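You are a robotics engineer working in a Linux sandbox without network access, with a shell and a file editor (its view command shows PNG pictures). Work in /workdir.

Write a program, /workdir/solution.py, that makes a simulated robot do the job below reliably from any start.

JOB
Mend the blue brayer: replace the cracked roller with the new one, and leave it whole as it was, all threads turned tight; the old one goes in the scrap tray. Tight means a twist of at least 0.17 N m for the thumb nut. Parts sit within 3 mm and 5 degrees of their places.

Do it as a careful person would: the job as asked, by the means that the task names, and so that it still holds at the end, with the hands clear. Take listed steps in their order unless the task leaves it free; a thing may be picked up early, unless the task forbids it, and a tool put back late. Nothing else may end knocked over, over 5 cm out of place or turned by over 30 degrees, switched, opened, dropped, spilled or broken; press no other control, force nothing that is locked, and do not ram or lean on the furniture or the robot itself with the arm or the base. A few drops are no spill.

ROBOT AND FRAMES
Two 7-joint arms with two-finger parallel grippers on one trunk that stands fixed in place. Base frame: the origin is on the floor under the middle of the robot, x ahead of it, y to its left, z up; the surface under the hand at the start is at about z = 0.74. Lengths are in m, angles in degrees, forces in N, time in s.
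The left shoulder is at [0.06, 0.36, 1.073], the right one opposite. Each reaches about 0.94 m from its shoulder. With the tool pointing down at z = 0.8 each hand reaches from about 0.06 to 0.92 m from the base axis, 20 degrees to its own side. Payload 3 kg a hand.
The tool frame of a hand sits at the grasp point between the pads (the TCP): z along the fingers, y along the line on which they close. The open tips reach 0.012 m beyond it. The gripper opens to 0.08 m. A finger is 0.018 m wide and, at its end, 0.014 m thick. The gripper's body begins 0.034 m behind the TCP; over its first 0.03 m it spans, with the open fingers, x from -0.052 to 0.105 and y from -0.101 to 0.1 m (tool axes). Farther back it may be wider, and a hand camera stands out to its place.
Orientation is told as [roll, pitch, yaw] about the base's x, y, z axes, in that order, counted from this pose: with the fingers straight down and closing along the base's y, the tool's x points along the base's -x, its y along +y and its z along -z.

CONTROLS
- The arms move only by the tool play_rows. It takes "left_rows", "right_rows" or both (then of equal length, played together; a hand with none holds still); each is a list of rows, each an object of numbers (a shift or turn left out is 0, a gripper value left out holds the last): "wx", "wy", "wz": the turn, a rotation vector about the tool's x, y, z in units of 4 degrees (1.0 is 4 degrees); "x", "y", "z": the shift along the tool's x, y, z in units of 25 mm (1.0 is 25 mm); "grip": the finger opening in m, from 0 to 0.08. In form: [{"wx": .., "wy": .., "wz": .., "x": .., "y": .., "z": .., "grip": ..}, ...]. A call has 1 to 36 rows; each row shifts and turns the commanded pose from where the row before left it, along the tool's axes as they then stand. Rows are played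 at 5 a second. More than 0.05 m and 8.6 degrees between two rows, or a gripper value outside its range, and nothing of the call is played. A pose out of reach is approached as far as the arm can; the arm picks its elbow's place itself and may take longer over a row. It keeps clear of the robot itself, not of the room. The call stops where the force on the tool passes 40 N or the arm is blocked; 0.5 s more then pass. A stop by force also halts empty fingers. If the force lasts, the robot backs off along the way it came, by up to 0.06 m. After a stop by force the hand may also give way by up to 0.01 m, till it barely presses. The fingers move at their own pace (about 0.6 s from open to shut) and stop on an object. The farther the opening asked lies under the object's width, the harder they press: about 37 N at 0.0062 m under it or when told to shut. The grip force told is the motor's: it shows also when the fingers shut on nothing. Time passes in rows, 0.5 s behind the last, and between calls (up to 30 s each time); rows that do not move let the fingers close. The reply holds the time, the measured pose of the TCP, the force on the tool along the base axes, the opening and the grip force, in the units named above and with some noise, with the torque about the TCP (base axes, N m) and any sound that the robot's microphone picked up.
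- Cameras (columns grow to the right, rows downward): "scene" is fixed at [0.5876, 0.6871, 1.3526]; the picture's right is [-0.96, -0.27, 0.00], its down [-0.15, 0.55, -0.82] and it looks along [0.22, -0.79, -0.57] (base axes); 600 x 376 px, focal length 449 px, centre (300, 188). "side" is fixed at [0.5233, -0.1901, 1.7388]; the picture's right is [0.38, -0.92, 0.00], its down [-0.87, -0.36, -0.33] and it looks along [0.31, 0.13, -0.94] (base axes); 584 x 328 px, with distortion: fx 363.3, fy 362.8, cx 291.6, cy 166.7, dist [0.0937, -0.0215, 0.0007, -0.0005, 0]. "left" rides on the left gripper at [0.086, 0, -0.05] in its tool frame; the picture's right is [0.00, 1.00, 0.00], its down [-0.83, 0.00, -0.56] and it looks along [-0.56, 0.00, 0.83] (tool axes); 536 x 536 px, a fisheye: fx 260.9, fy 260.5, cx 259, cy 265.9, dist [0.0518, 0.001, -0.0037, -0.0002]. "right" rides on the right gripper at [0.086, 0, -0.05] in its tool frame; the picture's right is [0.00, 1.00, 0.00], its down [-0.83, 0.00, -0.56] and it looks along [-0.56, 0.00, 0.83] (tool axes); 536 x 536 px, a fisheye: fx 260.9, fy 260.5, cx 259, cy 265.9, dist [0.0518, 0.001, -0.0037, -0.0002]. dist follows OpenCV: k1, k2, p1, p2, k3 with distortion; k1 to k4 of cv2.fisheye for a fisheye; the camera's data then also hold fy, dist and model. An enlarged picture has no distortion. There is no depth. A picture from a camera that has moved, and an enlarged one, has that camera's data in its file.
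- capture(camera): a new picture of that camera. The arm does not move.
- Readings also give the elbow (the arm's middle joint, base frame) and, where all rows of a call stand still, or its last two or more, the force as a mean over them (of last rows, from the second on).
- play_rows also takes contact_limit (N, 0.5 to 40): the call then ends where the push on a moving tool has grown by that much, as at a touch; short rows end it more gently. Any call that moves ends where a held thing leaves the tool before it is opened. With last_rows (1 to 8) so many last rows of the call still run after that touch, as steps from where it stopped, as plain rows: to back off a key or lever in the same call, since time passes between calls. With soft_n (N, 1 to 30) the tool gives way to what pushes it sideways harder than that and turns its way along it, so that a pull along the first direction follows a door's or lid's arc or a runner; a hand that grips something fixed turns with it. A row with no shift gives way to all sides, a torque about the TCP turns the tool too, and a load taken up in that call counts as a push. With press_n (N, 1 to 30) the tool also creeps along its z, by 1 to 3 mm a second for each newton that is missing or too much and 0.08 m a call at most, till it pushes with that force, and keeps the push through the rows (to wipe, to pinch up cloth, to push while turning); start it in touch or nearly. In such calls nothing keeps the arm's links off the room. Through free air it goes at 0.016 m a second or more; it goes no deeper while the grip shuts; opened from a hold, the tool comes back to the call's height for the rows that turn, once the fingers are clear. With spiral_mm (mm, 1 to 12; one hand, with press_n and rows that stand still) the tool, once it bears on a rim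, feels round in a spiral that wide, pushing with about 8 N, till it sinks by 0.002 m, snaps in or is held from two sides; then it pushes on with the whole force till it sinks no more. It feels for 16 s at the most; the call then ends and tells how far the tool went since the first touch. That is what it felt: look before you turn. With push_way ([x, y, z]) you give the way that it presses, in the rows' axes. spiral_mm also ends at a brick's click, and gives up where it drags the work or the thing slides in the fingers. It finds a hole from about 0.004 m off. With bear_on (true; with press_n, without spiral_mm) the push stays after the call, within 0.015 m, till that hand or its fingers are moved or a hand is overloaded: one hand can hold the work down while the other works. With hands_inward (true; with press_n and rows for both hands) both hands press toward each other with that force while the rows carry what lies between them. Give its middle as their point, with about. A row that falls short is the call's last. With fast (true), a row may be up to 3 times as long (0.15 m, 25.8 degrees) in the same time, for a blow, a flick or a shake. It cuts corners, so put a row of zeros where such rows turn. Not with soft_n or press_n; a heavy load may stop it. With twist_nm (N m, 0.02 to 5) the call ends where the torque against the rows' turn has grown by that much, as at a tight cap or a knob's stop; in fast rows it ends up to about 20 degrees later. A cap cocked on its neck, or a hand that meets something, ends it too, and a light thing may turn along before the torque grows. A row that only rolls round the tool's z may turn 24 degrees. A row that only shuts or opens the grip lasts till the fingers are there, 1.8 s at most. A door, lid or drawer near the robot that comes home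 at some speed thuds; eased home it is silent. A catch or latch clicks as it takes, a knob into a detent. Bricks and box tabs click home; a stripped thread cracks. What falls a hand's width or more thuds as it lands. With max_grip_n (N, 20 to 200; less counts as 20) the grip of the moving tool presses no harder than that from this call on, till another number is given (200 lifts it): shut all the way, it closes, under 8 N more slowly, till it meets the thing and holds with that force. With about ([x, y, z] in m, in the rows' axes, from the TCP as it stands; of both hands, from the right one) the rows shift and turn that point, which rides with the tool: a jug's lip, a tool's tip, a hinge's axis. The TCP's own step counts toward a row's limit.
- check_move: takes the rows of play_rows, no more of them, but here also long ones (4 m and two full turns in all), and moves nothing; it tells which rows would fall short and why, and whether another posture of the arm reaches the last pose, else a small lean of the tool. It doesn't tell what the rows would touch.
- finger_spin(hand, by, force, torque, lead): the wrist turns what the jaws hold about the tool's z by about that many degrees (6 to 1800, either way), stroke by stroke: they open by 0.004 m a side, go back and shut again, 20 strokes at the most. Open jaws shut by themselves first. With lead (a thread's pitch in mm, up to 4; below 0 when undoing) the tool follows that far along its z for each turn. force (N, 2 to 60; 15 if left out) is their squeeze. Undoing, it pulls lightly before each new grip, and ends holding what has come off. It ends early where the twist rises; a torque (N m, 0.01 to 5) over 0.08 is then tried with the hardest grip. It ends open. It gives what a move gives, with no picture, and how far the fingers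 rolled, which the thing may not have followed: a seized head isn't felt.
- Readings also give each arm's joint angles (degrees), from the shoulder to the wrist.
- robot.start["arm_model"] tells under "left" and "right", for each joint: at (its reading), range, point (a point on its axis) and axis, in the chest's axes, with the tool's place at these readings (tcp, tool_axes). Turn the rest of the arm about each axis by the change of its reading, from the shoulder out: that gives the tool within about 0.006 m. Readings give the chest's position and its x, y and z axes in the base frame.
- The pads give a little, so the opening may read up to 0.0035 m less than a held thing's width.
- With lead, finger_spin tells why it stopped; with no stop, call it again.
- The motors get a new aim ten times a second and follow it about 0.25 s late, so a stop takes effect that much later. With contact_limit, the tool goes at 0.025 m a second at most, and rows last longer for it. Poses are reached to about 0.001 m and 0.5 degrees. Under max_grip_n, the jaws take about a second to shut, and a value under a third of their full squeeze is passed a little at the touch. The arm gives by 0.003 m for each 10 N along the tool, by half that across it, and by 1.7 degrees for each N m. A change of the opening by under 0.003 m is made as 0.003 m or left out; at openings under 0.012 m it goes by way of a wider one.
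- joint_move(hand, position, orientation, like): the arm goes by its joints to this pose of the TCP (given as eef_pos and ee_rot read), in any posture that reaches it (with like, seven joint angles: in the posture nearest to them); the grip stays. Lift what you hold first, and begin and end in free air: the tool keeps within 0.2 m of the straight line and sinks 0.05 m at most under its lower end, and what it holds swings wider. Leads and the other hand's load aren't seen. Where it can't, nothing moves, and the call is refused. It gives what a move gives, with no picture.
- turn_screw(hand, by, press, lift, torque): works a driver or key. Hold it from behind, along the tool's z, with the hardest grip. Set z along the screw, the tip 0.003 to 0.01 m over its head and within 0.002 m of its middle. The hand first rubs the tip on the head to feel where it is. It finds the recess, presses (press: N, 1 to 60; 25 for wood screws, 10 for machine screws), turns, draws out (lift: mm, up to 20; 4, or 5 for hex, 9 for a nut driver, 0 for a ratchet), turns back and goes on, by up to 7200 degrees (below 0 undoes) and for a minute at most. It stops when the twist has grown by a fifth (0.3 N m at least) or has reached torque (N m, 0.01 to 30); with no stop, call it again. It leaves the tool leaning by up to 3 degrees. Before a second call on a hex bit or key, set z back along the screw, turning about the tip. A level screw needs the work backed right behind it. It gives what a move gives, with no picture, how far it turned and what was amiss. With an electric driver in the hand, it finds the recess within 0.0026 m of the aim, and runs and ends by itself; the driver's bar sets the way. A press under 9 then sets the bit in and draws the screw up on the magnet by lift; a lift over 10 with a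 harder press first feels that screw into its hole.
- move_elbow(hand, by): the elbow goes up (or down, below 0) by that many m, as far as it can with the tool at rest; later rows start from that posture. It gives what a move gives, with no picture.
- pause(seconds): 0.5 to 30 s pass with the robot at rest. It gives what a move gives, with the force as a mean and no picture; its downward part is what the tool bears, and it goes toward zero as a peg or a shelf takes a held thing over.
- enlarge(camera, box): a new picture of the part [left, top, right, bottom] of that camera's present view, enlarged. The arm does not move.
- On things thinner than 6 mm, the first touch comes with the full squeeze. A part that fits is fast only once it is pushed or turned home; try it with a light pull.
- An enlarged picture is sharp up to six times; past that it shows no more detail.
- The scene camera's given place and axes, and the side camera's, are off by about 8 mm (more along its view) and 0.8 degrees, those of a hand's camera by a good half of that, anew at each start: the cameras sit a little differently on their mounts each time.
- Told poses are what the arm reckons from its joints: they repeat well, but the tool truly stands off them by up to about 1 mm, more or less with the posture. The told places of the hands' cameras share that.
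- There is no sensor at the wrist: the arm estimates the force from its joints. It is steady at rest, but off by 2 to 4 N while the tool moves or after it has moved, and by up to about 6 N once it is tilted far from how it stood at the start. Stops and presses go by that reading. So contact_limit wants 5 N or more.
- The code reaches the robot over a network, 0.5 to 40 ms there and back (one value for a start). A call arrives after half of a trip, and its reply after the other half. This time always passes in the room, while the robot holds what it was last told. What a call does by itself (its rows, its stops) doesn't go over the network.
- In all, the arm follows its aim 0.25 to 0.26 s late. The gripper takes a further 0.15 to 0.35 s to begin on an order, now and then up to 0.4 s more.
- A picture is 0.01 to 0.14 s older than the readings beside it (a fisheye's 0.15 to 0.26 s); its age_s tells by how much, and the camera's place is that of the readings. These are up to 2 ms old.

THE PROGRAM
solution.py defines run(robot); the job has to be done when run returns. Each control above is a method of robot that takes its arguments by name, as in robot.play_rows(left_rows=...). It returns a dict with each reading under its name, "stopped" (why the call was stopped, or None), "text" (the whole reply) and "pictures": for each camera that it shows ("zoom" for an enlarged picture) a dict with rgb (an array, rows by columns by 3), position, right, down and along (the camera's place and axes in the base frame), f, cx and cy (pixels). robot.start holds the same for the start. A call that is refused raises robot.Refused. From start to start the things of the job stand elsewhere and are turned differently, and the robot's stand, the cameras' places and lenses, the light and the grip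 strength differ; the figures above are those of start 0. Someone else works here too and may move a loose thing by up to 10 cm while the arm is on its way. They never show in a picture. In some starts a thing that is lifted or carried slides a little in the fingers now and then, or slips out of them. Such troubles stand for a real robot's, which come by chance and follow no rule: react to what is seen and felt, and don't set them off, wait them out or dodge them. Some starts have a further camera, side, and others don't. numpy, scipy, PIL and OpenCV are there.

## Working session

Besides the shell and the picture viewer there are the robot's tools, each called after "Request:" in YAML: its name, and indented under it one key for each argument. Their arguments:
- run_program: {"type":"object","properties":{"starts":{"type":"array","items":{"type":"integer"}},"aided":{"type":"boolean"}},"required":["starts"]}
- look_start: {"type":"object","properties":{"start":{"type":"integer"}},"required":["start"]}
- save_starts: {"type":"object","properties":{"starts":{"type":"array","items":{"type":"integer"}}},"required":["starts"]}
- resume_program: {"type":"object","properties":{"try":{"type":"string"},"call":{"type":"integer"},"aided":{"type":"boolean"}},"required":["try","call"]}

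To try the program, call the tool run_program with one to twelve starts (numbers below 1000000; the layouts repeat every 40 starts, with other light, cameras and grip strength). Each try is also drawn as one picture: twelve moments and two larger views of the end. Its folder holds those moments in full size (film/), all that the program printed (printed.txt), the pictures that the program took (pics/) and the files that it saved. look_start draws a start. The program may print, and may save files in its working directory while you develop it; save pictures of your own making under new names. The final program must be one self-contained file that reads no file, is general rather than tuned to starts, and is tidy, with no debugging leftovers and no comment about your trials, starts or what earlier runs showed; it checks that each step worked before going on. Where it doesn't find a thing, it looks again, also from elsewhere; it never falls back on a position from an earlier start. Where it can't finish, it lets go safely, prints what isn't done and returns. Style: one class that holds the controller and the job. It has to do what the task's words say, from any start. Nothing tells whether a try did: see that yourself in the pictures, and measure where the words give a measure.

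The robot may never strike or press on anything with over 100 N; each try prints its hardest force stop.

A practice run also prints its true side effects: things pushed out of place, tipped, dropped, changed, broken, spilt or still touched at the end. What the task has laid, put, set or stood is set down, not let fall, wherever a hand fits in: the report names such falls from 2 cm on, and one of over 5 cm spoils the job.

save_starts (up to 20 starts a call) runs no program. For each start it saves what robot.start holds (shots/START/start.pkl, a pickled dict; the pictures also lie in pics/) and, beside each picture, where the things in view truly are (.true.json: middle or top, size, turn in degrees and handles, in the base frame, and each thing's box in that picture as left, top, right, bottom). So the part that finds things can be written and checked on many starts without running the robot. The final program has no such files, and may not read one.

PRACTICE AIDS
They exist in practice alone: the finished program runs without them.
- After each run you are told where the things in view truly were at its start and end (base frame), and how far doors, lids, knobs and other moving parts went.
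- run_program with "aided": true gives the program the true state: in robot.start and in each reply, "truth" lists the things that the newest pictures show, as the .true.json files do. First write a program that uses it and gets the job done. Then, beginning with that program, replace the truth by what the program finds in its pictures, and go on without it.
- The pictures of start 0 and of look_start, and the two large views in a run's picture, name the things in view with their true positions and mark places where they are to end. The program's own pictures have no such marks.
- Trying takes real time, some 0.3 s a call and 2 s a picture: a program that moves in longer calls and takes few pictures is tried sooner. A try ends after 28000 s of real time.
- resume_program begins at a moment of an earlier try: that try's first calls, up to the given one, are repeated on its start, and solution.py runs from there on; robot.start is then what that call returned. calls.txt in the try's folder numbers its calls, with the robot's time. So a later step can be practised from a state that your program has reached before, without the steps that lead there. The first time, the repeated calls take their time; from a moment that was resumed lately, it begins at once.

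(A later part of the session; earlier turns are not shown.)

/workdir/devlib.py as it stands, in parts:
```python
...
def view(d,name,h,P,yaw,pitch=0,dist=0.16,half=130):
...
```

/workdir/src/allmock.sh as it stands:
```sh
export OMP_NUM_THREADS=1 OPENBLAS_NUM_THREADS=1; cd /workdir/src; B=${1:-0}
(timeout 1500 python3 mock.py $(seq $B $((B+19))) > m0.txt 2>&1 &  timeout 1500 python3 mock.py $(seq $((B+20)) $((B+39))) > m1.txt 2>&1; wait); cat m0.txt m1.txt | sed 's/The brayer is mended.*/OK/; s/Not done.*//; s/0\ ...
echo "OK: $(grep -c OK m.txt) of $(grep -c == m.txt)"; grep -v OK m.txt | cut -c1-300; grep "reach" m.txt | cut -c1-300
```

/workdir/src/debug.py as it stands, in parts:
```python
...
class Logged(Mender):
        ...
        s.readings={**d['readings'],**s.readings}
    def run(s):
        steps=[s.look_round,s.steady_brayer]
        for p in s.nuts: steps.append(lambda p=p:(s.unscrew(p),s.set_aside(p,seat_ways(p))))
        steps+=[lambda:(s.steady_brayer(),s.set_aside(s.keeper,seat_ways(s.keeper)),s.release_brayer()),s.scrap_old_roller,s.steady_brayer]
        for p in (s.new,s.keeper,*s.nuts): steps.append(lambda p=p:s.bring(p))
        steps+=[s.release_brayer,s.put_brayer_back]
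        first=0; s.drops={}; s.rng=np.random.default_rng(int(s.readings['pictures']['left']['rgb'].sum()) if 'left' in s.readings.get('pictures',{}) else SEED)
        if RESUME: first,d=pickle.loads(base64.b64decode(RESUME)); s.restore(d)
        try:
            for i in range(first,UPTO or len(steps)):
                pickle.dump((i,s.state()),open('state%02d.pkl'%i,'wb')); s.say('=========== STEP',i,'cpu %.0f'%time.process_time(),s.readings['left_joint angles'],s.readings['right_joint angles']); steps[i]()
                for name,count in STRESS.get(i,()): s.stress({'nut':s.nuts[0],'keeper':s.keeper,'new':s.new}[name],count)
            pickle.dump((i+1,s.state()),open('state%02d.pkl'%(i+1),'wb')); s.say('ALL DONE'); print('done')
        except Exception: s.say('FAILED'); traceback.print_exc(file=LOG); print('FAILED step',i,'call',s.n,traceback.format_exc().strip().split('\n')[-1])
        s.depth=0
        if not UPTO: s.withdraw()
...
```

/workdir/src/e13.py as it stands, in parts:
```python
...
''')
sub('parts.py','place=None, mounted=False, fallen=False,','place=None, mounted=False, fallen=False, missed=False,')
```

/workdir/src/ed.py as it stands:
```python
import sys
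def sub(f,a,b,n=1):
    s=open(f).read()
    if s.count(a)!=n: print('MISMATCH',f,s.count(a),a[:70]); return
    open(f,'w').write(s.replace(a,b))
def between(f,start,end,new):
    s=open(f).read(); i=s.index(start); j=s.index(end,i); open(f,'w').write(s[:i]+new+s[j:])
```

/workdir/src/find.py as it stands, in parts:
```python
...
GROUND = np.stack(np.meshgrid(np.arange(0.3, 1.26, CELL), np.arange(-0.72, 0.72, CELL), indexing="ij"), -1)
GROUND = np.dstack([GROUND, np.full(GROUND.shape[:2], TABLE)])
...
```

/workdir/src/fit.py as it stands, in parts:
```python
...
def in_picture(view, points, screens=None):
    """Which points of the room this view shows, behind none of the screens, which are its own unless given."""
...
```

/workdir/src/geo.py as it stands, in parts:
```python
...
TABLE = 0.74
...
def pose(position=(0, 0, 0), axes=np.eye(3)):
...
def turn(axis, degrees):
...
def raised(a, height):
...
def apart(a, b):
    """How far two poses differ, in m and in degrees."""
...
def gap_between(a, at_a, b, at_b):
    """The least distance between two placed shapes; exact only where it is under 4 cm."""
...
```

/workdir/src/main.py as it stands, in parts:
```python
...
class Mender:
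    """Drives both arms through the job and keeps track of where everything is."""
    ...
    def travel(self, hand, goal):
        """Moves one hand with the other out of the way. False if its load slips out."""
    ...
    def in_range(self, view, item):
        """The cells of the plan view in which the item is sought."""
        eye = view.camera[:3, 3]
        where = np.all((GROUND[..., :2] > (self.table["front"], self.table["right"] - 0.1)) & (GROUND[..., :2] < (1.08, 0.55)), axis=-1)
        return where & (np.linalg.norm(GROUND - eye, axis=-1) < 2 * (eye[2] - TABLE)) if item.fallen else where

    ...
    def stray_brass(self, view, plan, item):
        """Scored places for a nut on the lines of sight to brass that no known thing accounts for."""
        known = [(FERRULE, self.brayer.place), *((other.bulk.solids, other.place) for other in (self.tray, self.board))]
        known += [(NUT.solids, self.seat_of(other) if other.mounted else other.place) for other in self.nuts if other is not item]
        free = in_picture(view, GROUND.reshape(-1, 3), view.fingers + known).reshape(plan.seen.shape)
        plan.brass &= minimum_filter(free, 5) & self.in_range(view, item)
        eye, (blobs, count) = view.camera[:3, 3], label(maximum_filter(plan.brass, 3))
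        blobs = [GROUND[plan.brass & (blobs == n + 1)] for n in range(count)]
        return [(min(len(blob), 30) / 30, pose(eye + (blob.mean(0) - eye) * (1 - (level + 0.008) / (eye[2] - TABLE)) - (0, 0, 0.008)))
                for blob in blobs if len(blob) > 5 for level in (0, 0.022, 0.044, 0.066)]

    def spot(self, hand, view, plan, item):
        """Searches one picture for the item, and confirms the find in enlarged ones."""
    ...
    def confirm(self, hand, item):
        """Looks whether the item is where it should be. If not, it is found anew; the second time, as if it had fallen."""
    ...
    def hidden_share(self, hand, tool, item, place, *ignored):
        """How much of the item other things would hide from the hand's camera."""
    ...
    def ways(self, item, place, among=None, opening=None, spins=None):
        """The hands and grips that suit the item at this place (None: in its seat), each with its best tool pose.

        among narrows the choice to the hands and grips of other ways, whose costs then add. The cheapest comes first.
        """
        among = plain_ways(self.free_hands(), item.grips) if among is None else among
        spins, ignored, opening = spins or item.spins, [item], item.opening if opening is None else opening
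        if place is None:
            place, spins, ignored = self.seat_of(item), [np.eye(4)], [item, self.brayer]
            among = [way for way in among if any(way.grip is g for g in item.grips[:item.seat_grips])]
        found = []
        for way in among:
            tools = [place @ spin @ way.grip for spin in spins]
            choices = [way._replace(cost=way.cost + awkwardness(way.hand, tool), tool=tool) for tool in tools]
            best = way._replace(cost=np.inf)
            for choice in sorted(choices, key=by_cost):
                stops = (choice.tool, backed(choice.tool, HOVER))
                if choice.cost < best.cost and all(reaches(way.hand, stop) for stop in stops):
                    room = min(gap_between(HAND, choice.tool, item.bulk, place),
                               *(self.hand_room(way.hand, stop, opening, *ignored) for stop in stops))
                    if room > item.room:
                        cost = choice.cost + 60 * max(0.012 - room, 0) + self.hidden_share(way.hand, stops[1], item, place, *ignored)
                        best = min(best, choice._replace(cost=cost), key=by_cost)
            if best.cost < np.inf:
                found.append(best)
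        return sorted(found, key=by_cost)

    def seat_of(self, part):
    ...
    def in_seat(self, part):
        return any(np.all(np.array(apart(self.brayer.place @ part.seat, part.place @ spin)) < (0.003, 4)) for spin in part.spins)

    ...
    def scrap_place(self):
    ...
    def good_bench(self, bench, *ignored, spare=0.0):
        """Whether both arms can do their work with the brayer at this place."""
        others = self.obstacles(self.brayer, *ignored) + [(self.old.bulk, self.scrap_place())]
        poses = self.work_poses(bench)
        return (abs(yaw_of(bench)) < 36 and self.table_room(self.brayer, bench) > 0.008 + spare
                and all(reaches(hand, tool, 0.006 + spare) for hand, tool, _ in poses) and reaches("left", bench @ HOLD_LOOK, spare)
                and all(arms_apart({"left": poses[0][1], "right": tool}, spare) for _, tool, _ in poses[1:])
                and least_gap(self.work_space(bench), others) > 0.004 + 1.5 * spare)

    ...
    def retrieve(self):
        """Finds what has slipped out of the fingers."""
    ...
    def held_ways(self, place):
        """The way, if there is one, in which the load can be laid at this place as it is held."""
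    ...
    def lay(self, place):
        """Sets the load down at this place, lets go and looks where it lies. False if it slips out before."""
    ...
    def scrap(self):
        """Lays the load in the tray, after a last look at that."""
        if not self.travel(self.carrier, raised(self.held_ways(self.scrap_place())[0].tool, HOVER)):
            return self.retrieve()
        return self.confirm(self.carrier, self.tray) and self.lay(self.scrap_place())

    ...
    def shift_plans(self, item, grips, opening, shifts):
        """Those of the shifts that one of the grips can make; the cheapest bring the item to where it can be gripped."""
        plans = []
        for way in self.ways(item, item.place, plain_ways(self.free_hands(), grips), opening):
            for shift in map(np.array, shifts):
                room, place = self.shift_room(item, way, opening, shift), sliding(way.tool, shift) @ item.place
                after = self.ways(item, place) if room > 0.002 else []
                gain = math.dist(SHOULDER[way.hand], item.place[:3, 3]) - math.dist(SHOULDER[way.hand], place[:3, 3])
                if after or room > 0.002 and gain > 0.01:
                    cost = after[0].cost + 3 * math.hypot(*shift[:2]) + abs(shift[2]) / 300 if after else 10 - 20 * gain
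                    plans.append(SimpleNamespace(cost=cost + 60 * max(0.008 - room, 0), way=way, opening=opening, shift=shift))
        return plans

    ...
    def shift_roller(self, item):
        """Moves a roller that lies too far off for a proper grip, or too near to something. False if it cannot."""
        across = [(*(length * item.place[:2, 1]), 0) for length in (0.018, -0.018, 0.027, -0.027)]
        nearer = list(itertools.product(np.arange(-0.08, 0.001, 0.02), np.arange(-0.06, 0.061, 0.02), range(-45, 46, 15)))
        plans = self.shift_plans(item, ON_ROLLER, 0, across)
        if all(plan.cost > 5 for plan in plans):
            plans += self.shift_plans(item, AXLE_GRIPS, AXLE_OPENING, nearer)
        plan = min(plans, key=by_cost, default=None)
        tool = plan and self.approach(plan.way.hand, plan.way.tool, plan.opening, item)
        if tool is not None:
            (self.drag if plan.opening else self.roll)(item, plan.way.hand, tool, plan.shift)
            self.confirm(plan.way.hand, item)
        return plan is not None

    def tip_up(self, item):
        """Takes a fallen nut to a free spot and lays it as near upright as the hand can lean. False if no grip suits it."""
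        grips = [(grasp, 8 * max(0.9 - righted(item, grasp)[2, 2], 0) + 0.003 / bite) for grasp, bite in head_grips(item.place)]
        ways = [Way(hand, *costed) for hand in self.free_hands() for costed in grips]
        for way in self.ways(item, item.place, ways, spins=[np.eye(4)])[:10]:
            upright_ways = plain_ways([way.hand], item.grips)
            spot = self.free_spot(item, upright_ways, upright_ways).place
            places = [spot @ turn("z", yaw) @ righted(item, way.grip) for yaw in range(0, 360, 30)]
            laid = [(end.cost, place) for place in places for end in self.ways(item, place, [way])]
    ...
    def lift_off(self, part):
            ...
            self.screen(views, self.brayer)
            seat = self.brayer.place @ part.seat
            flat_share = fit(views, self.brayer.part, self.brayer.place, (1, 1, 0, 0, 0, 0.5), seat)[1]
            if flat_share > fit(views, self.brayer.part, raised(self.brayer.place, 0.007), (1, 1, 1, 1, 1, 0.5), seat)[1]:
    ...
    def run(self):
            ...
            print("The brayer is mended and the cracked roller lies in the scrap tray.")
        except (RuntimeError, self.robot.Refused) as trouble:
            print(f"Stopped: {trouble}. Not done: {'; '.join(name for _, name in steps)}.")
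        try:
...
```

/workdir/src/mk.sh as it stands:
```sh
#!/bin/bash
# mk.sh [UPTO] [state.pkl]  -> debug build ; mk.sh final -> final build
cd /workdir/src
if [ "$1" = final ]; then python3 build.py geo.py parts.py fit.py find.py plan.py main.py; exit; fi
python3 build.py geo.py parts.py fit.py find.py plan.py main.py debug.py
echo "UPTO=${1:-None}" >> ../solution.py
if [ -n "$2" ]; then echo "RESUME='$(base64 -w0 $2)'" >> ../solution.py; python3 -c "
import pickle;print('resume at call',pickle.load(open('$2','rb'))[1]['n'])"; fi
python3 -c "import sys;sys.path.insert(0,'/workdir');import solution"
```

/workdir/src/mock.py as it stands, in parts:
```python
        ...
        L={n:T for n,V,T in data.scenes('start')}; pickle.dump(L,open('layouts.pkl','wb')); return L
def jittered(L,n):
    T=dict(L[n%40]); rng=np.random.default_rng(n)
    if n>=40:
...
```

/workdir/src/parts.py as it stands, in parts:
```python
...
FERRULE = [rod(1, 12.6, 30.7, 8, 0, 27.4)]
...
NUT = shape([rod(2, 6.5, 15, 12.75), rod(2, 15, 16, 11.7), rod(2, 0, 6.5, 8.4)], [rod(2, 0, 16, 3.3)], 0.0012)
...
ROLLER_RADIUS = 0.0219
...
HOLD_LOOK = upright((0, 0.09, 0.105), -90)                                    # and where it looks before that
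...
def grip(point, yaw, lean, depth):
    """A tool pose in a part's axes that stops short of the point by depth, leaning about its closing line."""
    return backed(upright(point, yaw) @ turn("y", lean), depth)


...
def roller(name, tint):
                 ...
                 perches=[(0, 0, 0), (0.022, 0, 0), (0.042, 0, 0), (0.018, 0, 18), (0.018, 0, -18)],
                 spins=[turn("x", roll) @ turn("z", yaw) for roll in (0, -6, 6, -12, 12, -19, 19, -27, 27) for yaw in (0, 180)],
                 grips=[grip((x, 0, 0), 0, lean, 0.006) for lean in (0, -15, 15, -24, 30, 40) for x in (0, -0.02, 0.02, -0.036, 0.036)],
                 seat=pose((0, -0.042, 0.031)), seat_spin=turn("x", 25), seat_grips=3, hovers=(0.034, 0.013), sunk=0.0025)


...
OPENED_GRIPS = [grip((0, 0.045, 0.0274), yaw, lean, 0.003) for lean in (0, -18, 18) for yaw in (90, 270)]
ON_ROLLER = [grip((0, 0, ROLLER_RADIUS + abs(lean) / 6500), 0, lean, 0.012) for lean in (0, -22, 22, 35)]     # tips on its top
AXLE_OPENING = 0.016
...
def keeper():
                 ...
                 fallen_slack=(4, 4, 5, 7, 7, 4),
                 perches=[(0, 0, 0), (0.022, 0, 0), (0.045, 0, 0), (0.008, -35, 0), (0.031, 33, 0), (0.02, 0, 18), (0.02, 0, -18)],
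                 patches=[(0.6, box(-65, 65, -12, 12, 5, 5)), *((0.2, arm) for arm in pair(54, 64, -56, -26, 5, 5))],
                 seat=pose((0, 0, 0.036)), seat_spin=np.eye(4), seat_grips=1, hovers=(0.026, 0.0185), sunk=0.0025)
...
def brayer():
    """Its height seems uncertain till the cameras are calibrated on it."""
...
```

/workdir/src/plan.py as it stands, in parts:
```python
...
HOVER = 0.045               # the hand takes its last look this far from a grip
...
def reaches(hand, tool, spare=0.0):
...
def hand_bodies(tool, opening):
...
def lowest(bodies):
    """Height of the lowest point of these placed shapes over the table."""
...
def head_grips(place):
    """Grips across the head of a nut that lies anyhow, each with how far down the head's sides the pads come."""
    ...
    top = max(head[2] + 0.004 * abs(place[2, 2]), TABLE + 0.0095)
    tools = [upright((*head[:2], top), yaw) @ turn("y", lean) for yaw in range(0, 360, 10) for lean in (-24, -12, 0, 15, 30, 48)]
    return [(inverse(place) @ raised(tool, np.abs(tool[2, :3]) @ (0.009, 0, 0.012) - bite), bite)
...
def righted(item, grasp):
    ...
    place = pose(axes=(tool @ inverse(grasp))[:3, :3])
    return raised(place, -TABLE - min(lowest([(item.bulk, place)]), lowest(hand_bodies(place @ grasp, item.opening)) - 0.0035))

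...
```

```bash
cd /workdir/src; cat > e14.py <<'E'
from ed import *
sub('parts.py','''spins=[turn("x", roll) @ turn("z", yaw) for roll in (0, -6, 6, -12, 12, -19, 19, -27, 27) for yaw in (0, 180)],
                 grips=[grip((x, 0, 0), 0, lean, 0.006) for lean in (0, -15, 15, -24, 30, 40) for x in (0, -0.02, 0.02, -0.036, 0.036)],''',
'''spins=[turn("x", roll) @ turn("z", yaw)
                        for roll in (0, -6, 6, -12, 12, -19, 19, -27, 27) for yaw in (0, 180)],
                 grips=[grip((x, 0, 0), 0, lean, 0.006)
                        for lean in (0, -15, 15, -24, 30, 40) for x in (0, -0.02, 0.02, -0.036, 0.036)],''')
sub('parts.py','''ON_ROLLER = [grip((0, 0, ROLLER_RADIUS + abs(lean) / 6500), 0, lean, 0.012) for lean in (0, -22, 22, 35)]     # tips on its top''',
'''TIPS_ON_ROLLER = [grip((0, 0, ROLLER_RADIUS + abs(lean) / 6500), 0, lean, 0.012) for lean in (0, -22, 22, 35)]''')
sub('main.py','self.shift_plans(item, ON_ROLLER,','self.shift_plans(item, TIPS_ON_ROLLER,')
sub('parts.py','''(0.008, -35, 0), (0.031, 33, 0), (0.02, 0, 18),''','''(0.008, -35, 0), (0.031, 33, 0),
                          (0.02, 0, 18),''')
sub('plan.py','''@ turn("y", lean) for yaw in range(0, 360, 10) for lean''','''@ turn("y", lean)
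             for yaw in range(0, 360, 10) for lean''')
sub('plan.py','''    return raised(place, -TABLE - min(lowest([(item.bulk, place)]), lowest(hand_bodies(place @ grasp, item.opening)) - 0.0035))''',
'''    height = min(lowest([(item.bulk, place)]), lowest(hand_bodies(place @ grasp, item.opening)) - 0.0035)
    return raised(place, -TABLE - height)''')
sub('main.py','''        eye = view.camera[:3, 3]
        where = np.all((GROUND[..., :2] > (self.table["front"], self.table["right"] - 0.1)) & (GROUND[..., :2] < (1.08, 0.55)), axis=-1)''',
'''        eye, corner = view.camera[:3, 3], (self.table["front"], self.table["right"] - 0.1)
        where = np.all((GROUND[..., :2] > corner) & (GROUND[..., :2] < (1.08, 0.55)), axis=-1)''')
sub('main.py','''else other.place) for other in self.nuts if other is not item]''','''else other.place)
                  for other in self.nuts if other is not item]''')
sub('main.py','''        return [(min(len(blob), 30) / 30, pose(eye + (blob.mean(0) - eye) * (1 - (level + 0.008) / (eye[2] - TABLE)) - (0, 0, 0.008)))
                for blob in blobs if len(blob) > 5 for level in (0, 0.022, 0.044, 0.066)]''',
'''        return [(min(len(blob), 30) / 30, raised(pose(middle + (eye - middle) * height / (eye[2] - TABLE)), -0.008))
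                for blob in blobs if len(blob) > 5 for middle in [blob.mean(0)] for height in (0.008, 0.03, 0.052, 0.074)]''')
sub('main.py','''                        cost = choice.cost + 60 * max(0.012 - room, 0) + self.hidden_share(way.hand, stops[1], item, place, *ignored)
''','''                        unseen = self.hidden_share(way.hand, stops[1], item, place, *ignored)
                        cost = choice.cost + 60 * max(0.012 - room, 0) + unseen
''')
sub('main.py','''        return any(np.all(np.array(apart(self.brayer.place @ part.seat, part.place @ spin)) < (0.003, 4)) for spin in part.spins)''',
'''        seat = self.brayer.place @ part.seat
        return any(np.all(np.array(apart(seat, part.place @ spin)) < (0.003, 4)) for spin in part.spins)''')
sub('main.py','''for hand, tool, _ in poses) and reaches("left", bench @ HOLD_LOOK, spare)''','''for hand, tool, _ in poses)
                and reaches("left", bench @ HOLD_LOOK, spare)''')
sub('main.py','''                    plans.append(SimpleNamespace(cost=cost + 60 * max(0.008 - room, 0), way=way, opening=opening, shift=shift))''',
'''                    cost += 60 * max(0.008 - room, 0)
                    plans.append(SimpleNamespace(cost=cost, way=way, opening=opening, shift=shift))''')
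sub('main.py','''+ 0.003 / bite) for grasp, bite in head_grips(item.place)]''','''+ 0.003 / bite)
                 for grasp, bite in head_grips(item.place)]''')
sub('mock.py','''def jittered(L,n):
''','''def mixed(L,n):
    rng=np.random.default_rng(n); m=Mender(SimpleNamespace(start={})); full=[k for k in L if k<40 and 'cradle' in L[k] and 'board' in L[k]]
    while True:
        a,b,c,d=rng.choice(full,4); T={'tray':L[a]['tray']}
        for src,keys in ((b,['brayer']),(c,['new','cradle']),(d,['board'])):
            for k in keys: T[k]=pose(np.r_[T['tray'][:2,3]-L[src]['tray'][:2,3],0])@L[src][k]
        B={'tray':m.tray,'brayer':m.brayer,'new':m.new,'cradle':m.cradle,'board':m.board}
        P={k:(B[k].bulk,T[k]@(turn('y',27) if k=='board' else np.eye(4))) for k in B}
        if T['new'][0,3]>.94 or T['brayer'][0,3]>.79: continue
        if all(gap_between(*P[i],*P[j])>.02 for i,j in itertools.combinations(P,2) if {i,j}!={'new','cradle'}): return T
def jittered(L,n):
    if n>=1000: return mixed(L,n)
''')
E
python3 e14.py; sed -n 283,294p main.py; grep -n "^def raised" -A3 geo.py; grep -n "^def nut" -A16 parts.py | tail -8
```

```text
        """Scored places for a nut on the lines of sight to brass that no known thing accounts for."""
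        known = [(FERRULE, self.brayer.place), *((other.bulk.solids, other.place) for other in (self.tray, self.board))]
        known += [(NUT.solids, self.seat_of(other) if other.mounted else other.place)
                  for other in self.nuts if other is not item]
        free = in_picture(view, GROUND.reshape(-1, 3), view.fingers + known).reshape(plan.seen.shape)
        plan.brass &= minimum_filter(free, 5) & self.in_range(view, item)
        eye, (blobs, count) = view.camera[:3, 3], label(maximum_filter(plan.brass, 3))
        blobs = [GROUND[plan.brass & (blobs == n + 1)] for n in range(count)]
        return [(min(len(blob), 30) / 30, raised(pose(middle + (eye - middle) * height / (eye[2] - TABLE)), -0.008))
                for blob in blobs if len(blob) > 5 for middle in [blob.mean(0)] for height in (0.008, 0.03, 0.052, 0.074)]

    def spot(self, hand, view, plan, item):
47:def raised(a, height):
48-    return pose((0, 0, height)) @ a
49-
50-
122-                 spins=[turn("z", yaw) for yaw in range(0, 360, 30)], first_yaw=first_yaw,
123-                 grips=[grip((0, 0, 0.011), 0, lean, depth) for lean, depth in ((0, 0.0105), (-15, 0.008), (30, 0.008))],
124-                 seat=pose((x, 0, 0.041)), seat_spin=turn("z", 90), seat_grips=1, hovers=(0.02, 0.013), sunk=0.008)
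125-
126-
127-def toppled(item, place):
128-    return item.part is NUT and place[2, 2] < math.cos(math.radians(20))
129-
```

```bash
cd /workdir/src; cat > e15.py <<'E'
from ed import *
f='main.py'
between(f,'        known = [(FERRULE, self.brayer.place)','    def spot(self','''        known = [(FERRULE, self.brayer.place)]
        known += [(other.bulk.solids, other.place) for other in (self.tray, self.board) if other.place is not None]
        known += [(NUT.solids, self.seat_of(other) if other.mounted else other.place)
                  for other in self.nuts if other is not item]
        free = in_picture(view, GROUND.reshape(-1, 3), view.fingers + known).reshape(plan.seen.shape)
        plan.brass &= minimum_filter(free, 5) & self.in_range(view, item)
        eye, (labels, count) = view.camera[:3, 3], label(maximum_filter(plan.brass, 3))
        blobs = [GROUND[plan.brass & (labels == n + 1)] for n in range(count)]
        finds = [(min(len(blob), 30) / 30, blob.mean(0)) for blob in blobs if len(blob) > 5]
        return [(score, raised(pose(middle + (eye - middle) * height / (eye[2] - TABLE)), -0.008))
                for score, middle in finds for height in (0.008, 0.03, 0.052, 0.074)]

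''')
sub(f,'''        if not self.travel(self.carrier, raised(self.held_ways(self.scrap_place())[0].tool, HOVER)):
            return self.retrieve()
''','''        ways = self.held_ways(self.scrap_place())
        if ways and not self.travel(self.carrier, raised(ways[0].tool, HOVER)):
            return self.retrieve()
''')
sub(f,'''        return self.confirm(self.carrier, self.tray) and self.lay(self.scrap_place())''','''        return bool(ways) and self.confirm(self.carrier, self.tray) and self.lay(self.scrap_place())''')
sub(f,'''        except (RuntimeError, self.robot.Refused) as trouble:
            print(f"Stopped''','''        except Exception as trouble:        # whatever has gone wrong, the hands are to let go safely
            print(f"Stopped''')
E
python3 e15.py; sed -i 's/^    def run(s):/    def run(s):/' debug.py; grep -n "m.run()" mock.py; (bash allmock.sh > am0.txt 2>&1; cp m.txt m_base.txt; bash allmock.sh 1000 > am1.txt 2>&1; cp m.txt m_1000.txt) & sleep 575; cat am0.txt
```

```text
111:        try: m.run()
OK: 40 of 40
```

```bash
cd /workdir/src; sleep 420; cat am1.txt; ls m_1000.txt
```

```text
OK: 40 of 40
m_1000.txt
```

```bash
cd /workdir/src; ./mk.sh final; cd ..; python3 -c "import solution"; wc solution.py; awk 'length>125' solution.py | wc -l; cp solution.py src/old/solution_final_a.py; sed -n 1,40p solution.py
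```

```text
 1834 11389 94839 solution.py
0
"""Mends the brayer: swaps its cracked roller for the new one and puts the old one in the scrap tray.

The left hand steadies the brayer by its handle while the right one works on it. Things are found in the hand
cameras' pictures by their colours and outlines, and are looked at again just before each grip and each fitting.
Places are 4 x 4 matrices in the base frame, in m; the sizes of parts are given in mm.
"""
import collections
import functools
import itertools
import math
import operator
from types import SimpleNamespace

import cv2
import numpy as np
from numpy.linalg import inv as inverse
from scipy.ndimage import label, maximum_filter, maximum_filter1d, minimum_filter, uniform_filter1d
from scipy.optimize import least_squares
from scipy.spatial.transform import Rotation

TABLE = 0.74
DOWN = np.diag([-1.0, 1.0, -1.0])       # tool axes when roll, pitch and yaw are all zero
CORNERS = np.array([(x, y, z) for x in (-1, 1) for y in (-1, 1) for z in (-1, 1)])


# ---------------------------------------------------------------- poses

def pose(position=(0, 0, 0), axes=np.eye(3)):
    out = np.eye(4)
    out[:3, :3], out[:3, 3] = axes, position
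    return out


def turn(axis, degrees):
    return pose(axes=Rotation.from_euler(axis, degrees, degrees=True).as_matrix())


def flat(x, y, yaw, z=TABLE):
    return pose((x, y, z)) @ turn("z", yaw)
```

Request:
run_program:
  starts: [440,441,442,443,444,445,446,447,448,449,450,451]

```text
start 440: the program ran to its end; ended at 1066 s after 624 calls; force stops 0; side effects: none; picture: runs/040_start440/film.png
truly, at the start (base frame, m): brayer frame middle [0.789, -0.077, 0.766], turned -17.0 degrees; new roller middle [0.94, -0.281, 0.762], turned -37.0 degrees; keeper plate middle [0.769, -0.139, 0.786], turned -17.0 degrees; thumb nut middle [0.728, -0.103, 0.789], turned -17.0 degrees; thumb nut middle [0.824, -0.132, 0.789], turned -17.0 degrees; cracked roller middle [0.764, -0.158, 0.77], turned -17.0 degrees; scrap top [0.81, 0.2, 0.744], turned -87.0 degrees; scrap tray middle [0.81, 0.2, 0.755], turned -87.0 degrees
truly, at the end (base frame, m): brayer frame middle [0.788, -0.077, 0.766], turned -18.0 degrees; new roller middle [0.763, -0.158, 0.77], turned -18.0 degrees; keeper plate middle [0.769, -0.139, 0.786], turned -18.0 degrees; thumb nut middle [0.728, -0.102, 0.789], turned -30.0 degrees; thumb nut middle [0.823, -0.132, 0.789], turned -36.0 degrees; cracked roller middle [0.81, 0.2, 0.766], turned -177.0 degrees; scrap top [0.81, 0.2, 0.744], turned -87.0 degrees; roller cradle middle [0.81, -0.34, 0.758], turned 0.0 degrees; scrap tray middle [0.81, 0.2, 0.755], turned -87.0 degrees
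The brayer is mended and the cracked roller lies in the scrap tray.

start 441: the program ran to its end; ended at 975 s after 574 calls; force stops 0; side effects: none; picture: runs/040_start441/film.png
truly, at the start (base frame, m): brayer frame middle [0.679, 0.139, 0.766], turned -30.0 degrees; new roller middle [0.695, -0.121, 0.77], turned 14.0 degrees; keeper plate middle [0.647, 0.083, 0.786], turned -30.0 degrees; thumb nut middle [0.615, 0.127, 0.789], turned -30.0 degrees; thumb nut middle [0.701, 0.078, 0.789], turned -30.0 degrees; cracked roller middle [0.637, 0.066, 0.77], turned -30.0 degrees; scrap top [0.71, 0.35, 0.744], turned -87.0 degrees; roller cradle middle [0.705, -0.16, 0.758], turned 14.0 degrees; scrap tray middle [0.71, 0.35, 0.755], turned -87.0 degrees
truly, at the end (base frame, m): brayer frame middle [0.679, 0.139, 0.766], turned -30.0 degrees; new roller middle [0.638, 0.066, 0.77], turned -30.0 degrees; keeper plate middle [0.647, 0.083, 0.786], turned -30.0 degrees; thumb nut middle [0.615, 0.128, 0.789], turned -11.0 degrees; thumb nut middle [0.702, 0.078, 0.789], turned -19.0 degrees; cracked roller middle [0.71, 0.35, 0.766], turned 3.0 degrees; scrap top [0.71, 0.35, 0.744], turned -87.0 degrees; scrap tray middle [0.71, 0.35, 0.755], turned -87.0 degrees; roller cradle middle [0.705, -0.159, 0.758], turned 14.0 degrees
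The brayer is mended and the cracked roller lies in the scrap tray.

start 442: the program ran to its end; ended at 1012 s after 575 calls; force stops 0; side effects: none; picture: runs/040_start442/film.png
truly, at the start (base frame, m): brayer frame middle [0.635, -0.133, 0.766], turned -5.0 degrees; new roller middle [0.82, -0.097, 0.762], turned 105.0 degrees; keeper plate middle [0.629, -0.198, 0.786], turned -5.0 degrees; thumb nut middle [0.581, -0.171, 0.789], turned -5.0 degrees; thumb nut middle [0.681, -0.179, 0.789], turned -5.0 degrees; cracked roller middle [0.628, -0.217, 0.77], turned -5.0 degrees; scrap top [0.71, 0.15, 0.744], turned -87.0 degrees; scrap tray middle [0.71, 0.15, 0.755], turned -87.0 degrees; roller cradle middle [0.71, -0.39, 0.758], turned 0.0 degrees
truly, at the end (base frame, m): brayer frame middle [0.646, -0.138, 0.766], turned -9.0 degrees; new roller middle [0.633, -0.221, 0.77], turned -9.0 degrees; keeper plate middle [0.636, -0.202, 0.786], turned -9.0 degrees; thumb nut middle [0.59, -0.171, 0.789], turned -25.0 degrees; thumb nut middle [0.689, -0.187, 0.789], turned 0.0 degrees; cracked roller middle [0.71, 0.15, 0.766], turned -177.0 degrees; scrap top [0.71, 0.15, 0.744], turned -87.0 degrees; roller cradle middle [0.71, -0.39, 0.758], turned 0.0 degrees; scrap tray middle [0.71, 0.15, 0.755], turned -87.0 degrees
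The brayer is mended and the cracked roller lies in the scrap tray.

start 443: the program ran to its end; ended at 1036 s after 579 calls; force stops 0; side effects: none; picture: runs/040_start443/film.png
truly, at the start (base frame, m): brayer frame middle [0.79, -0.031, 0.766], turned -54.0 degrees; new roller middle [0.812, -0.368, 0.768], turned 105.0 degrees; keeper plate middle [0.738, -0.069, 0.786], turned -54.0 degrees; thumb nut middle [0.727, -0.015, 0.789], turned -54.0 degrees; thumb nut middle [0.785, -0.096, 0.789], turned -54.0 degrees; cracked roller middle [0.722, -0.08, 0.77], turned -54.0 degrees; scrap top [0.81, 0.2, 0.744], turned -87.0 degrees; scrap tray middle [0.81, 0.2, 0.755], turned -87.0 degrees; roller cradle middle [0.816, -0.386, 0.758], turned 1.0 degrees
truly, at the end (base frame, m): brayer frame middle [0.79, -0.031, 0.766], turned -55.0 degrees; new roller middle [0.722, -0.08, 0.77], turned 125.0 degrees; keeper plate middle [0.738, -0.069, 0.786], turned -55.0 degrees; thumb nut middle [0.727, -0.014, 0.789], turned -98.0 degrees; thumb nut middle [0.785, -0.096, 0.789], turned -47.0 degrees; cracked roller middle [0.812, 0.2, 0.766], turned 3.0 degrees; scrap top [0.81, 0.2, 0.744], turned -87.0 degrees; roller cradle middle [0.816, -0.386, 0.758], turned 1.0 degrees; scrap tray middle [0.81, 0.2, 0.755], turned -87.0 degrees
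The brayer is mended and the cracked roller lies in the scrap tray.

start 444: the program ran to its end; ended at 702 s after 411 calls; force stops 0; side effects: br worn on the floor; picture: runs/040_start444/film.png
truly, at the start (base frame, m): brayer frame middle [0.703, -0.113, 0.766], turned 4.0 degrees; new roller middle [0.751, -0.282, 0.762], turned -21.0 degrees; keeper plate middle [0.708, -0.178, 0.786], turned 4.0 degrees; thumb nut middle [0.656, -0.159, 0.789], turned 4.0 degrees; thumb nut middle [0.756, -0.152, 0.789], turned 4.0 degrees; cracked roller middle [0.709, -0.197, 0.77], turned 4.0 degrees; scrap top [0.71, 0.15, 0.744], turned -87.0 degrees; roller cradle middle [0.718, -0.388, 0.758], turned 16.0 degrees; scrap tray middle [0.71, 0.15, 0.755], turned -87.0 degrees
truly, at the end (base frame, m): brayer frame middle [0.653, -0.127, 0.766], turned -11.0 degrees; new roller middle [0.751, -0.282, 0.762], turned -21.0 degrees; keeper plate middle [0.675, -0.543, 0.75], turned 0.0 degrees; thumb nut middle [0.612, -0.326, 0.748], turned -99.0 degrees; thumb nut middle [0.594, -0.462, 0.748], turned -76.0 degrees; cracked roller middle [1.119, 0.21, 0.022], turned -172.0 degrees; scrap top [0.71, 0.15, 0.744], turned -87.0 degrees; roller cradle middle [0.718, -0.388, 0.758], turned 16.0 degrees; scrap tray middle [0.71, 0.15, 0.755], turned -87.0 degrees
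Stopped: the cracked roller is nowhere to be seen. Not done: put the cracked roller in the scrap tray; fit the new roller, the keeper plate and the thumb nuts; put the brayer back.

start 445: the program ran to its end; ended at 1054 s after 595 calls; force stops 0; side effects: none; picture: runs/040_start445/film.png
truly, at the start (base frame, m): brayer frame middle [0.743, 0.037, 0.766], turned -23.0 degrees; new roller middle [0.691, -0.165, 0.762], turned 162.0 degrees; keeper plate middle [0.718, -0.022, 0.786], turned -23.0 degrees; thumb nut middle [0.681, 0.018, 0.789], turned -23.0 degrees; thumb nut middle [0.773, -0.021, 0.789], turned -23.0 degrees; cracked roller middle [0.711, -0.04, 0.77], turned -23.0 degrees; scrap top [0.76, 0.25, 0.744], turned -87.0 degrees; scrap tray middle [0.76, 0.25, 0.755], turned -87.0 degrees; roller cradle middle [0.76, -0.29, 0.758], turned 0.0 degrees
truly, at the end (base frame, m): brayer frame middle [0.744, 0.037, 0.766], turned -23.0 degrees; new roller middle [0.712, -0.04, 0.77], turned 157.0 degrees; keeper plate middle [0.72, -0.023, 0.786], turned -23.0 degrees; thumb nut middle [0.682, 0.018, 0.789], turned -29.0 degrees; thumb nut middle [0.774, -0.021, 0.789], turned -13.0 degrees; cracked roller middle [0.761, 0.253, 0.766], turned -177.0 degrees; scrap top [0.76, 0.25, 0.744], turned -87.0 degrees; roller cradle middle [0.76, -0.29, 0.758], turned 0.0 degrees; scrap tray middle [0.76, 0.25, 0.755], turned -87.0 degrees
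The brayer is mended and the cracked roller lies in the scrap tray.

start 446: the program ran to its end; ended at 1085 s after 612 calls; force stops 0; side effects: none; picture: runs/040_start446/film.png
truly, at the start (base frame, m): brayer frame middle [0.619, -0.106, 0.766], turned 1.0 degrees; new roller middle [0.775, -0.205, 0.762], turned -131.0 degrees; keeper plate middle [0.621, -0.17, 0.786], turned 1.0 degrees; thumb nut middle [0.57, -0.149, 0.789], turned 1.0 degrees; thumb nut middle [0.67, -0.146, 0.789], turned 1.0 degrees; cracked roller middle [0.621, -0.19, 0.77], turned 1.0 degrees; scrap top [0.71, 0.2, 0.744], turned -87.0 degrees; scrap tray middle [0.71, 0.2, 0.755], turned -87.0 degrees; roller cradle middle [0.71, -0.34, 0.758], turned 0.0 degrees
truly, at the end (base frame, m): brayer frame middle [0.621, -0.108, 0.766], turned -7.0 degrees; new roller middle [0.612, -0.192, 0.77], turned 173.0 degrees; keeper plate middle [0.614, -0.173, 0.786], turned -7.0 degrees; thumb nut middle [0.566, -0.144, 0.789], turned -19.0 degrees; thumb nut middle [0.666, -0.156, 0.789], turned 3.0 degrees; cracked roller middle [0.71, 0.199, 0.766], turned 3.0 degrees; scrap top [0.71, 0.2, 0.744], turned -87.0 degrees; roller cradle middle [0.71, -0.34, 0.758], turned 0.0 degrees; scrap tray middle [0.71, 0.2, 0.755], turned -87.0 degrees
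The brayer is mended and the cracked roller lies in the scrap tray.

start 447: the program ran to its end; ended at 1049 s after 603 calls; force stops 0; side effects: none; picture: runs/040_start447/film.png
truly, at the start (base frame, m): brayer frame middle [0.771, -0.013, 0.766], turned 9.0 degrees; new roller middle [0.861, -0.261, 0.767], turned 61.0 degrees; keeper plate middle [0.78, -0.076, 0.786], turned 9.0 degrees; thumb nut middle [0.728, -0.062, 0.789], turned 9.0 degrees; thumb nut middle [0.826, -0.046, 0.789], turned 9.0 degrees; cracked roller middle [0.783, -0.096, 0.77], turned 9.0 degrees; scrap top [0.76, 0.25, 0.744], turned -87.0 degrees; scrap tray middle [0.76, 0.25, 0.755], turned -87.0 degrees
truly, at the end (base frame, m): brayer frame middle [0.771, -0.012, 0.766], turned 8.0 degrees; new roller middle [0.784, -0.095, 0.77], turned 8.0 degrees; keeper plate middle [0.781, -0.077, 0.786], turned 8.0 degrees; thumb nut middle [0.727, -0.061, 0.789], turned 0.0 degrees; thumb nut middle [0.826, -0.046, 0.789], turned 20.0 degrees; cracked roller middle [0.761, 0.25, 0.766], turned -177.0 degrees; scrap top [0.76, 0.25, 0.744], turned -87.0 degrees; roller cradle middle [0.823, -0.32, 0.758], turned -26.0 degrees; scrap tray middle [0.76, 0.25, 0.755], turned -87.0 degrees
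The brayer is mended and the cracked roller lies in the scrap tray.

start 448: the program ran to its end; ended at 1184 s after 686 calls; force stops 0; side effects: none; picture: runs/040_start448/film.png
truly, at the start (base frame, m): brayer frame middle [0.742, 0.051, 0.766], turned 46.0 degrees; new roller middle [0.768, -0.231, 0.765], turned 119.0 degrees; keeper plate middle [0.789, 0.006, 0.786], turned 46.0 degrees; thumb nut middle [0.738, -0.014, 0.789], turned 46.0 degrees; thumb nut middle [0.807, 0.057, 0.789], turned 46.0 degrees; cracked roller middle [0.803, -0.008, 0.77], turned 46.0 degrees; scrap top [0.71, 0.25, 0.744], turned -87.0 degrees; roller cradle middle [0.755, -0.325, 0.758], turned -12.0 degrees; scrap tray middle [0.71, 0.25, 0.755], turned -87.0 degrees
truly, at the end (base frame, m): brayer frame middle [0.743, 0.051, 0.766], turned 45.0 degrees; new roller middle [0.803, -0.008, 0.77], turned -135.0 degrees; keeper plate middle [0.788, 0.006, 0.786], turned 45.0 degrees; thumb nut middle [0.738, -0.014, 0.789], turned 2.0 degrees; thumb nut middle [0.808, 0.057, 0.789], turned 71.0 degrees; cracked roller middle [0.713, 0.25, 0.766], turned 3.0 degrees; scrap top [0.71, 0.25, 0.744], turned -87.0 degrees; roller cradle middle [0.755, -0.325, 0.758], turned -12.0 degrees; scrap tray middle [0.71, 0.25, 0.755], turned -87.0 degrees
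The brayer is mended and the cracked roller lies in the scrap tray.

start 449: the program ran to its end; ended at 989 s after 575 calls; force stops 0; side effects: none; picture: runs/040_start449/film.png
truly, at the start (base frame, m): brayer frame middle [0.746, -0.134, 0.766], turned -59.0 degrees; new roller middle [0.788, -0.39, 0.77], turned 0.0 degrees; keeper plate middle [0.691, -0.167, 0.786], turned -59.0 degrees; thumb nut middle [0.685, -0.112, 0.789], turned -59.0 degrees; thumb nut middle [0.736, -0.198, 0.789], turned -59.0 degrees; cracked roller middle [0.674, -0.177, 0.77], turned -59.0 degrees; scrap top [0.76, 0.15, 0.744], turned -87.0 degrees; scrap tray middle [0.76, 0.15, 0.755], turned -87.0 degrees; roller cradle middle [0.788, -0.43, 0.758], turned 0.0 degrees
truly, at the end (base frame, m): brayer frame middle [0.746, -0.133, 0.766], turned -60.0 degrees; new roller middle [0.674, -0.176, 0.77], turned -60.0 degrees; keeper plate middle [0.69, -0.167, 0.786], turned -60.0 degrees; thumb nut middle [0.685, -0.111, 0.789], turned -71.0 degrees; thumb nut middle [0.735, -0.198, 0.789], turned -140.0 degrees; cracked roller middle [0.76, 0.149, 0.766], turned -177.0 degrees; scrap top [0.76, 0.15, 0.744], turned -87.0 degrees; roller cradle middle [0.788, -0.429, 0.758], turned 0.0 degrees; scrap tray middle [0.76, 0.15, 0.755], turned -87.0 degrees
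The brayer is mended and the cracked roller lies in the scrap tray.

start 450: the program ran to its end; ended at 1013 s after 580 calls; force stops 0; side effects: none; picture: runs/040_start450/film.png
truly, at the start (base frame, m): brayer frame middle [0.662, -0.063, 0.766], turned 48.0 degrees; new roller middle [0.71, -0.279, 0.762], turned 15.0 degrees; keeper plate middle [0.71, -0.106, 0.786], turned 48.0 degrees; thumb nut middle [0.66, -0.128, 0.789], turned 48.0 degrees; thumb nut middle [0.727, -0.053, 0.789], turned 48.0 degrees; cracked roller middle [0.725, -0.119, 0.77], turned 48.0 degrees; scrap top [0.71, 0.15, 0.744], turned -87.0 degrees; scrap tray middle [0.71, 0.15, 0.755], turned -87.0 degrees; roller cradle middle [0.71, -0.39, 0.758], turned 0.0 degrees
truly, at the end (base frame, m): brayer frame middle [0.662, -0.063, 0.766], turned 48.0 degrees; new roller middle [0.724, -0.119, 0.77], turned 48.0 degrees; keeper plate middle [0.709, -0.106, 0.786], turned 48.0 degrees; thumb nut middle [0.66, -0.128, 0.789], turned 128.0 degrees; thumb nut middle [0.727, -0.054, 0.789], turned 58.0 degrees; cracked roller middle [0.71, 0.151, 0.766], turned -177.0 degrees; scrap top [0.71, 0.15, 0.744], turned -87.0 degrees; roller cradle middle [0.71, -0.39, 0.758], turned 0.0 degrees; scrap tray middle [0.71, 0.15, 0.755], turned -87.0 degrees
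The brayer is mended and the cracked roller lies in the scrap tray.

start 451: the program ran to its end; ended at 1058 s after 600 calls; force stops 0; side effects: none; picture: runs/040_start451/film.png
truly, at the start (base frame, m): brayer frame middle [0.665, -0.076, 0.766], turned 41.0 degrees; new roller middle [0.838, 0.09, 0.762], turned -111.0 degrees; keeper plate middle [0.707, -0.125, 0.786], turned 41.0 degrees; thumb nut middle [0.655, -0.14, 0.789], turned 41.0 degrees; thumb nut middle [0.73, -0.075, 0.789], turned 41.0 degrees; cracked roller middle [0.72, -0.139, 0.77], turned 41.0 degrees; scrap top [0.71, 0.25, 0.744], turned -87.0 degrees; roller cradle middle [0.71, -0.29, 0.758], turned 0.0 degrees; scrap tray middle [0.71, 0.25, 0.755], turned -87.0 degrees
truly, at the end (base frame, m): brayer frame middle [0.664, -0.076, 0.766], turned 41.0 degrees; new roller middle [0.72, -0.14, 0.77], turned 41.0 degrees; keeper plate middle [0.707, -0.125, 0.786], turned 41.0 degrees; thumb nut middle [0.654, -0.141, 0.789], turned 27.0 degrees; thumb nut middle [0.73, -0.076, 0.789], turned 49.0 degrees; cracked roller middle [0.711, 0.249, 0.766], turned -176.0 degrees; scrap top [0.71, 0.25, 0.744], turned -87.0 degrees; roller cradle middle [0.71, -0.29, 0.758], turned 0.0 degrees; scrap tray middle [0.71, 0.25, 0.755], turned -87.0 degrees
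The brayer is mended and the cracked roller lies in the scrap tray.
```

```bash
cd /workdir/runs/040_start444; ls | head; ls film | head -20; ls pics | wc -l; ls pics | tail -42 | grep png | tr '\n' ' '; sed -n 315,375p calls.txt | tr '\n' ';'
```

```text
calls.txt
film
film.png
pics
printed.txt
solution.py
00_0s.png
01_25s.png
02_58s.png
03_87s.png
04_123s.png
05_154s.png
06_222s.png
07_277s.png
08_384s.png
09_493s.png
10_643s.png
11_702s.png
220
408_zoom.png 412_left.png 414_zoom.png 418_right.png 421_zoom.png 423_zoom.png 425_zoom.png 427_zoom.png 431_left.png 433_zoom.png 435_zoom.png 437_zoom.png 439_zoom.png 443_right.png 446_zoom.png 448_zoom.png 452_left.png 454_zoom.png 456_zoom.png 458_zoom.png 460_zoom.png 315 547.1 s pause;316 547.1 s capture;317 554.7 s pause;318 554.7 s enlarge;319 556.1 s pause;320 556.1 s enlarge;321 557.5 s pause;322 557.5 s enlarge;323 558.9 s pause;324 558.9 s enlarge;325 561.9 s play_rows;326 563.6 s play_rows;327 564.6 s pause;328 564.6 s capture;329 572.4 s pause;330 572.4 s enlarge;331 574.1 s pause;332 574.1 s enlarge;333 576.0 s pause;334 576.0 s enlarge;335 577.8 s pause;336 577.8 s enlarge;337 580.4 s play_rows;338 581.9 s play_rows;339 582.9 s pause;340 582.9 s capture;341 589.2 s pause;342 589.2 s enlarge;343 590.6 s pause;344 590.6 s enlarge;345 592.0 s pause;346 592.0 s enlarge;347 593.4 s pause;348 593.4 s enlarge;349 595.4 s play_rows;350 598.8 s play_rows;351 599.8 s pause;352 599.8 s capture;353 607.4 s pause;354 607.4 s enlarge;355 608.7 s pause;356 608.7 s enlarge;357 610.1 s pause;358 610.1 s enlarge;359 611.4 s pause;360 611.4 s enlarge;361 615.2 s play_rows;362 618.5 s play_rows;363 619.5 s pause;364 619.5 s capture;365 627.1 s pause;366 627.1 s enlarge;367 631.4 s play_rows;368 633.6 s play_rows;369 634.6 s pause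;370 634.6 s capture;371 642.8 s pause;372 642.8 s enlarge;373 644.7 s pause;374 644.7 s enlarge;375 646.0 s pause;
```

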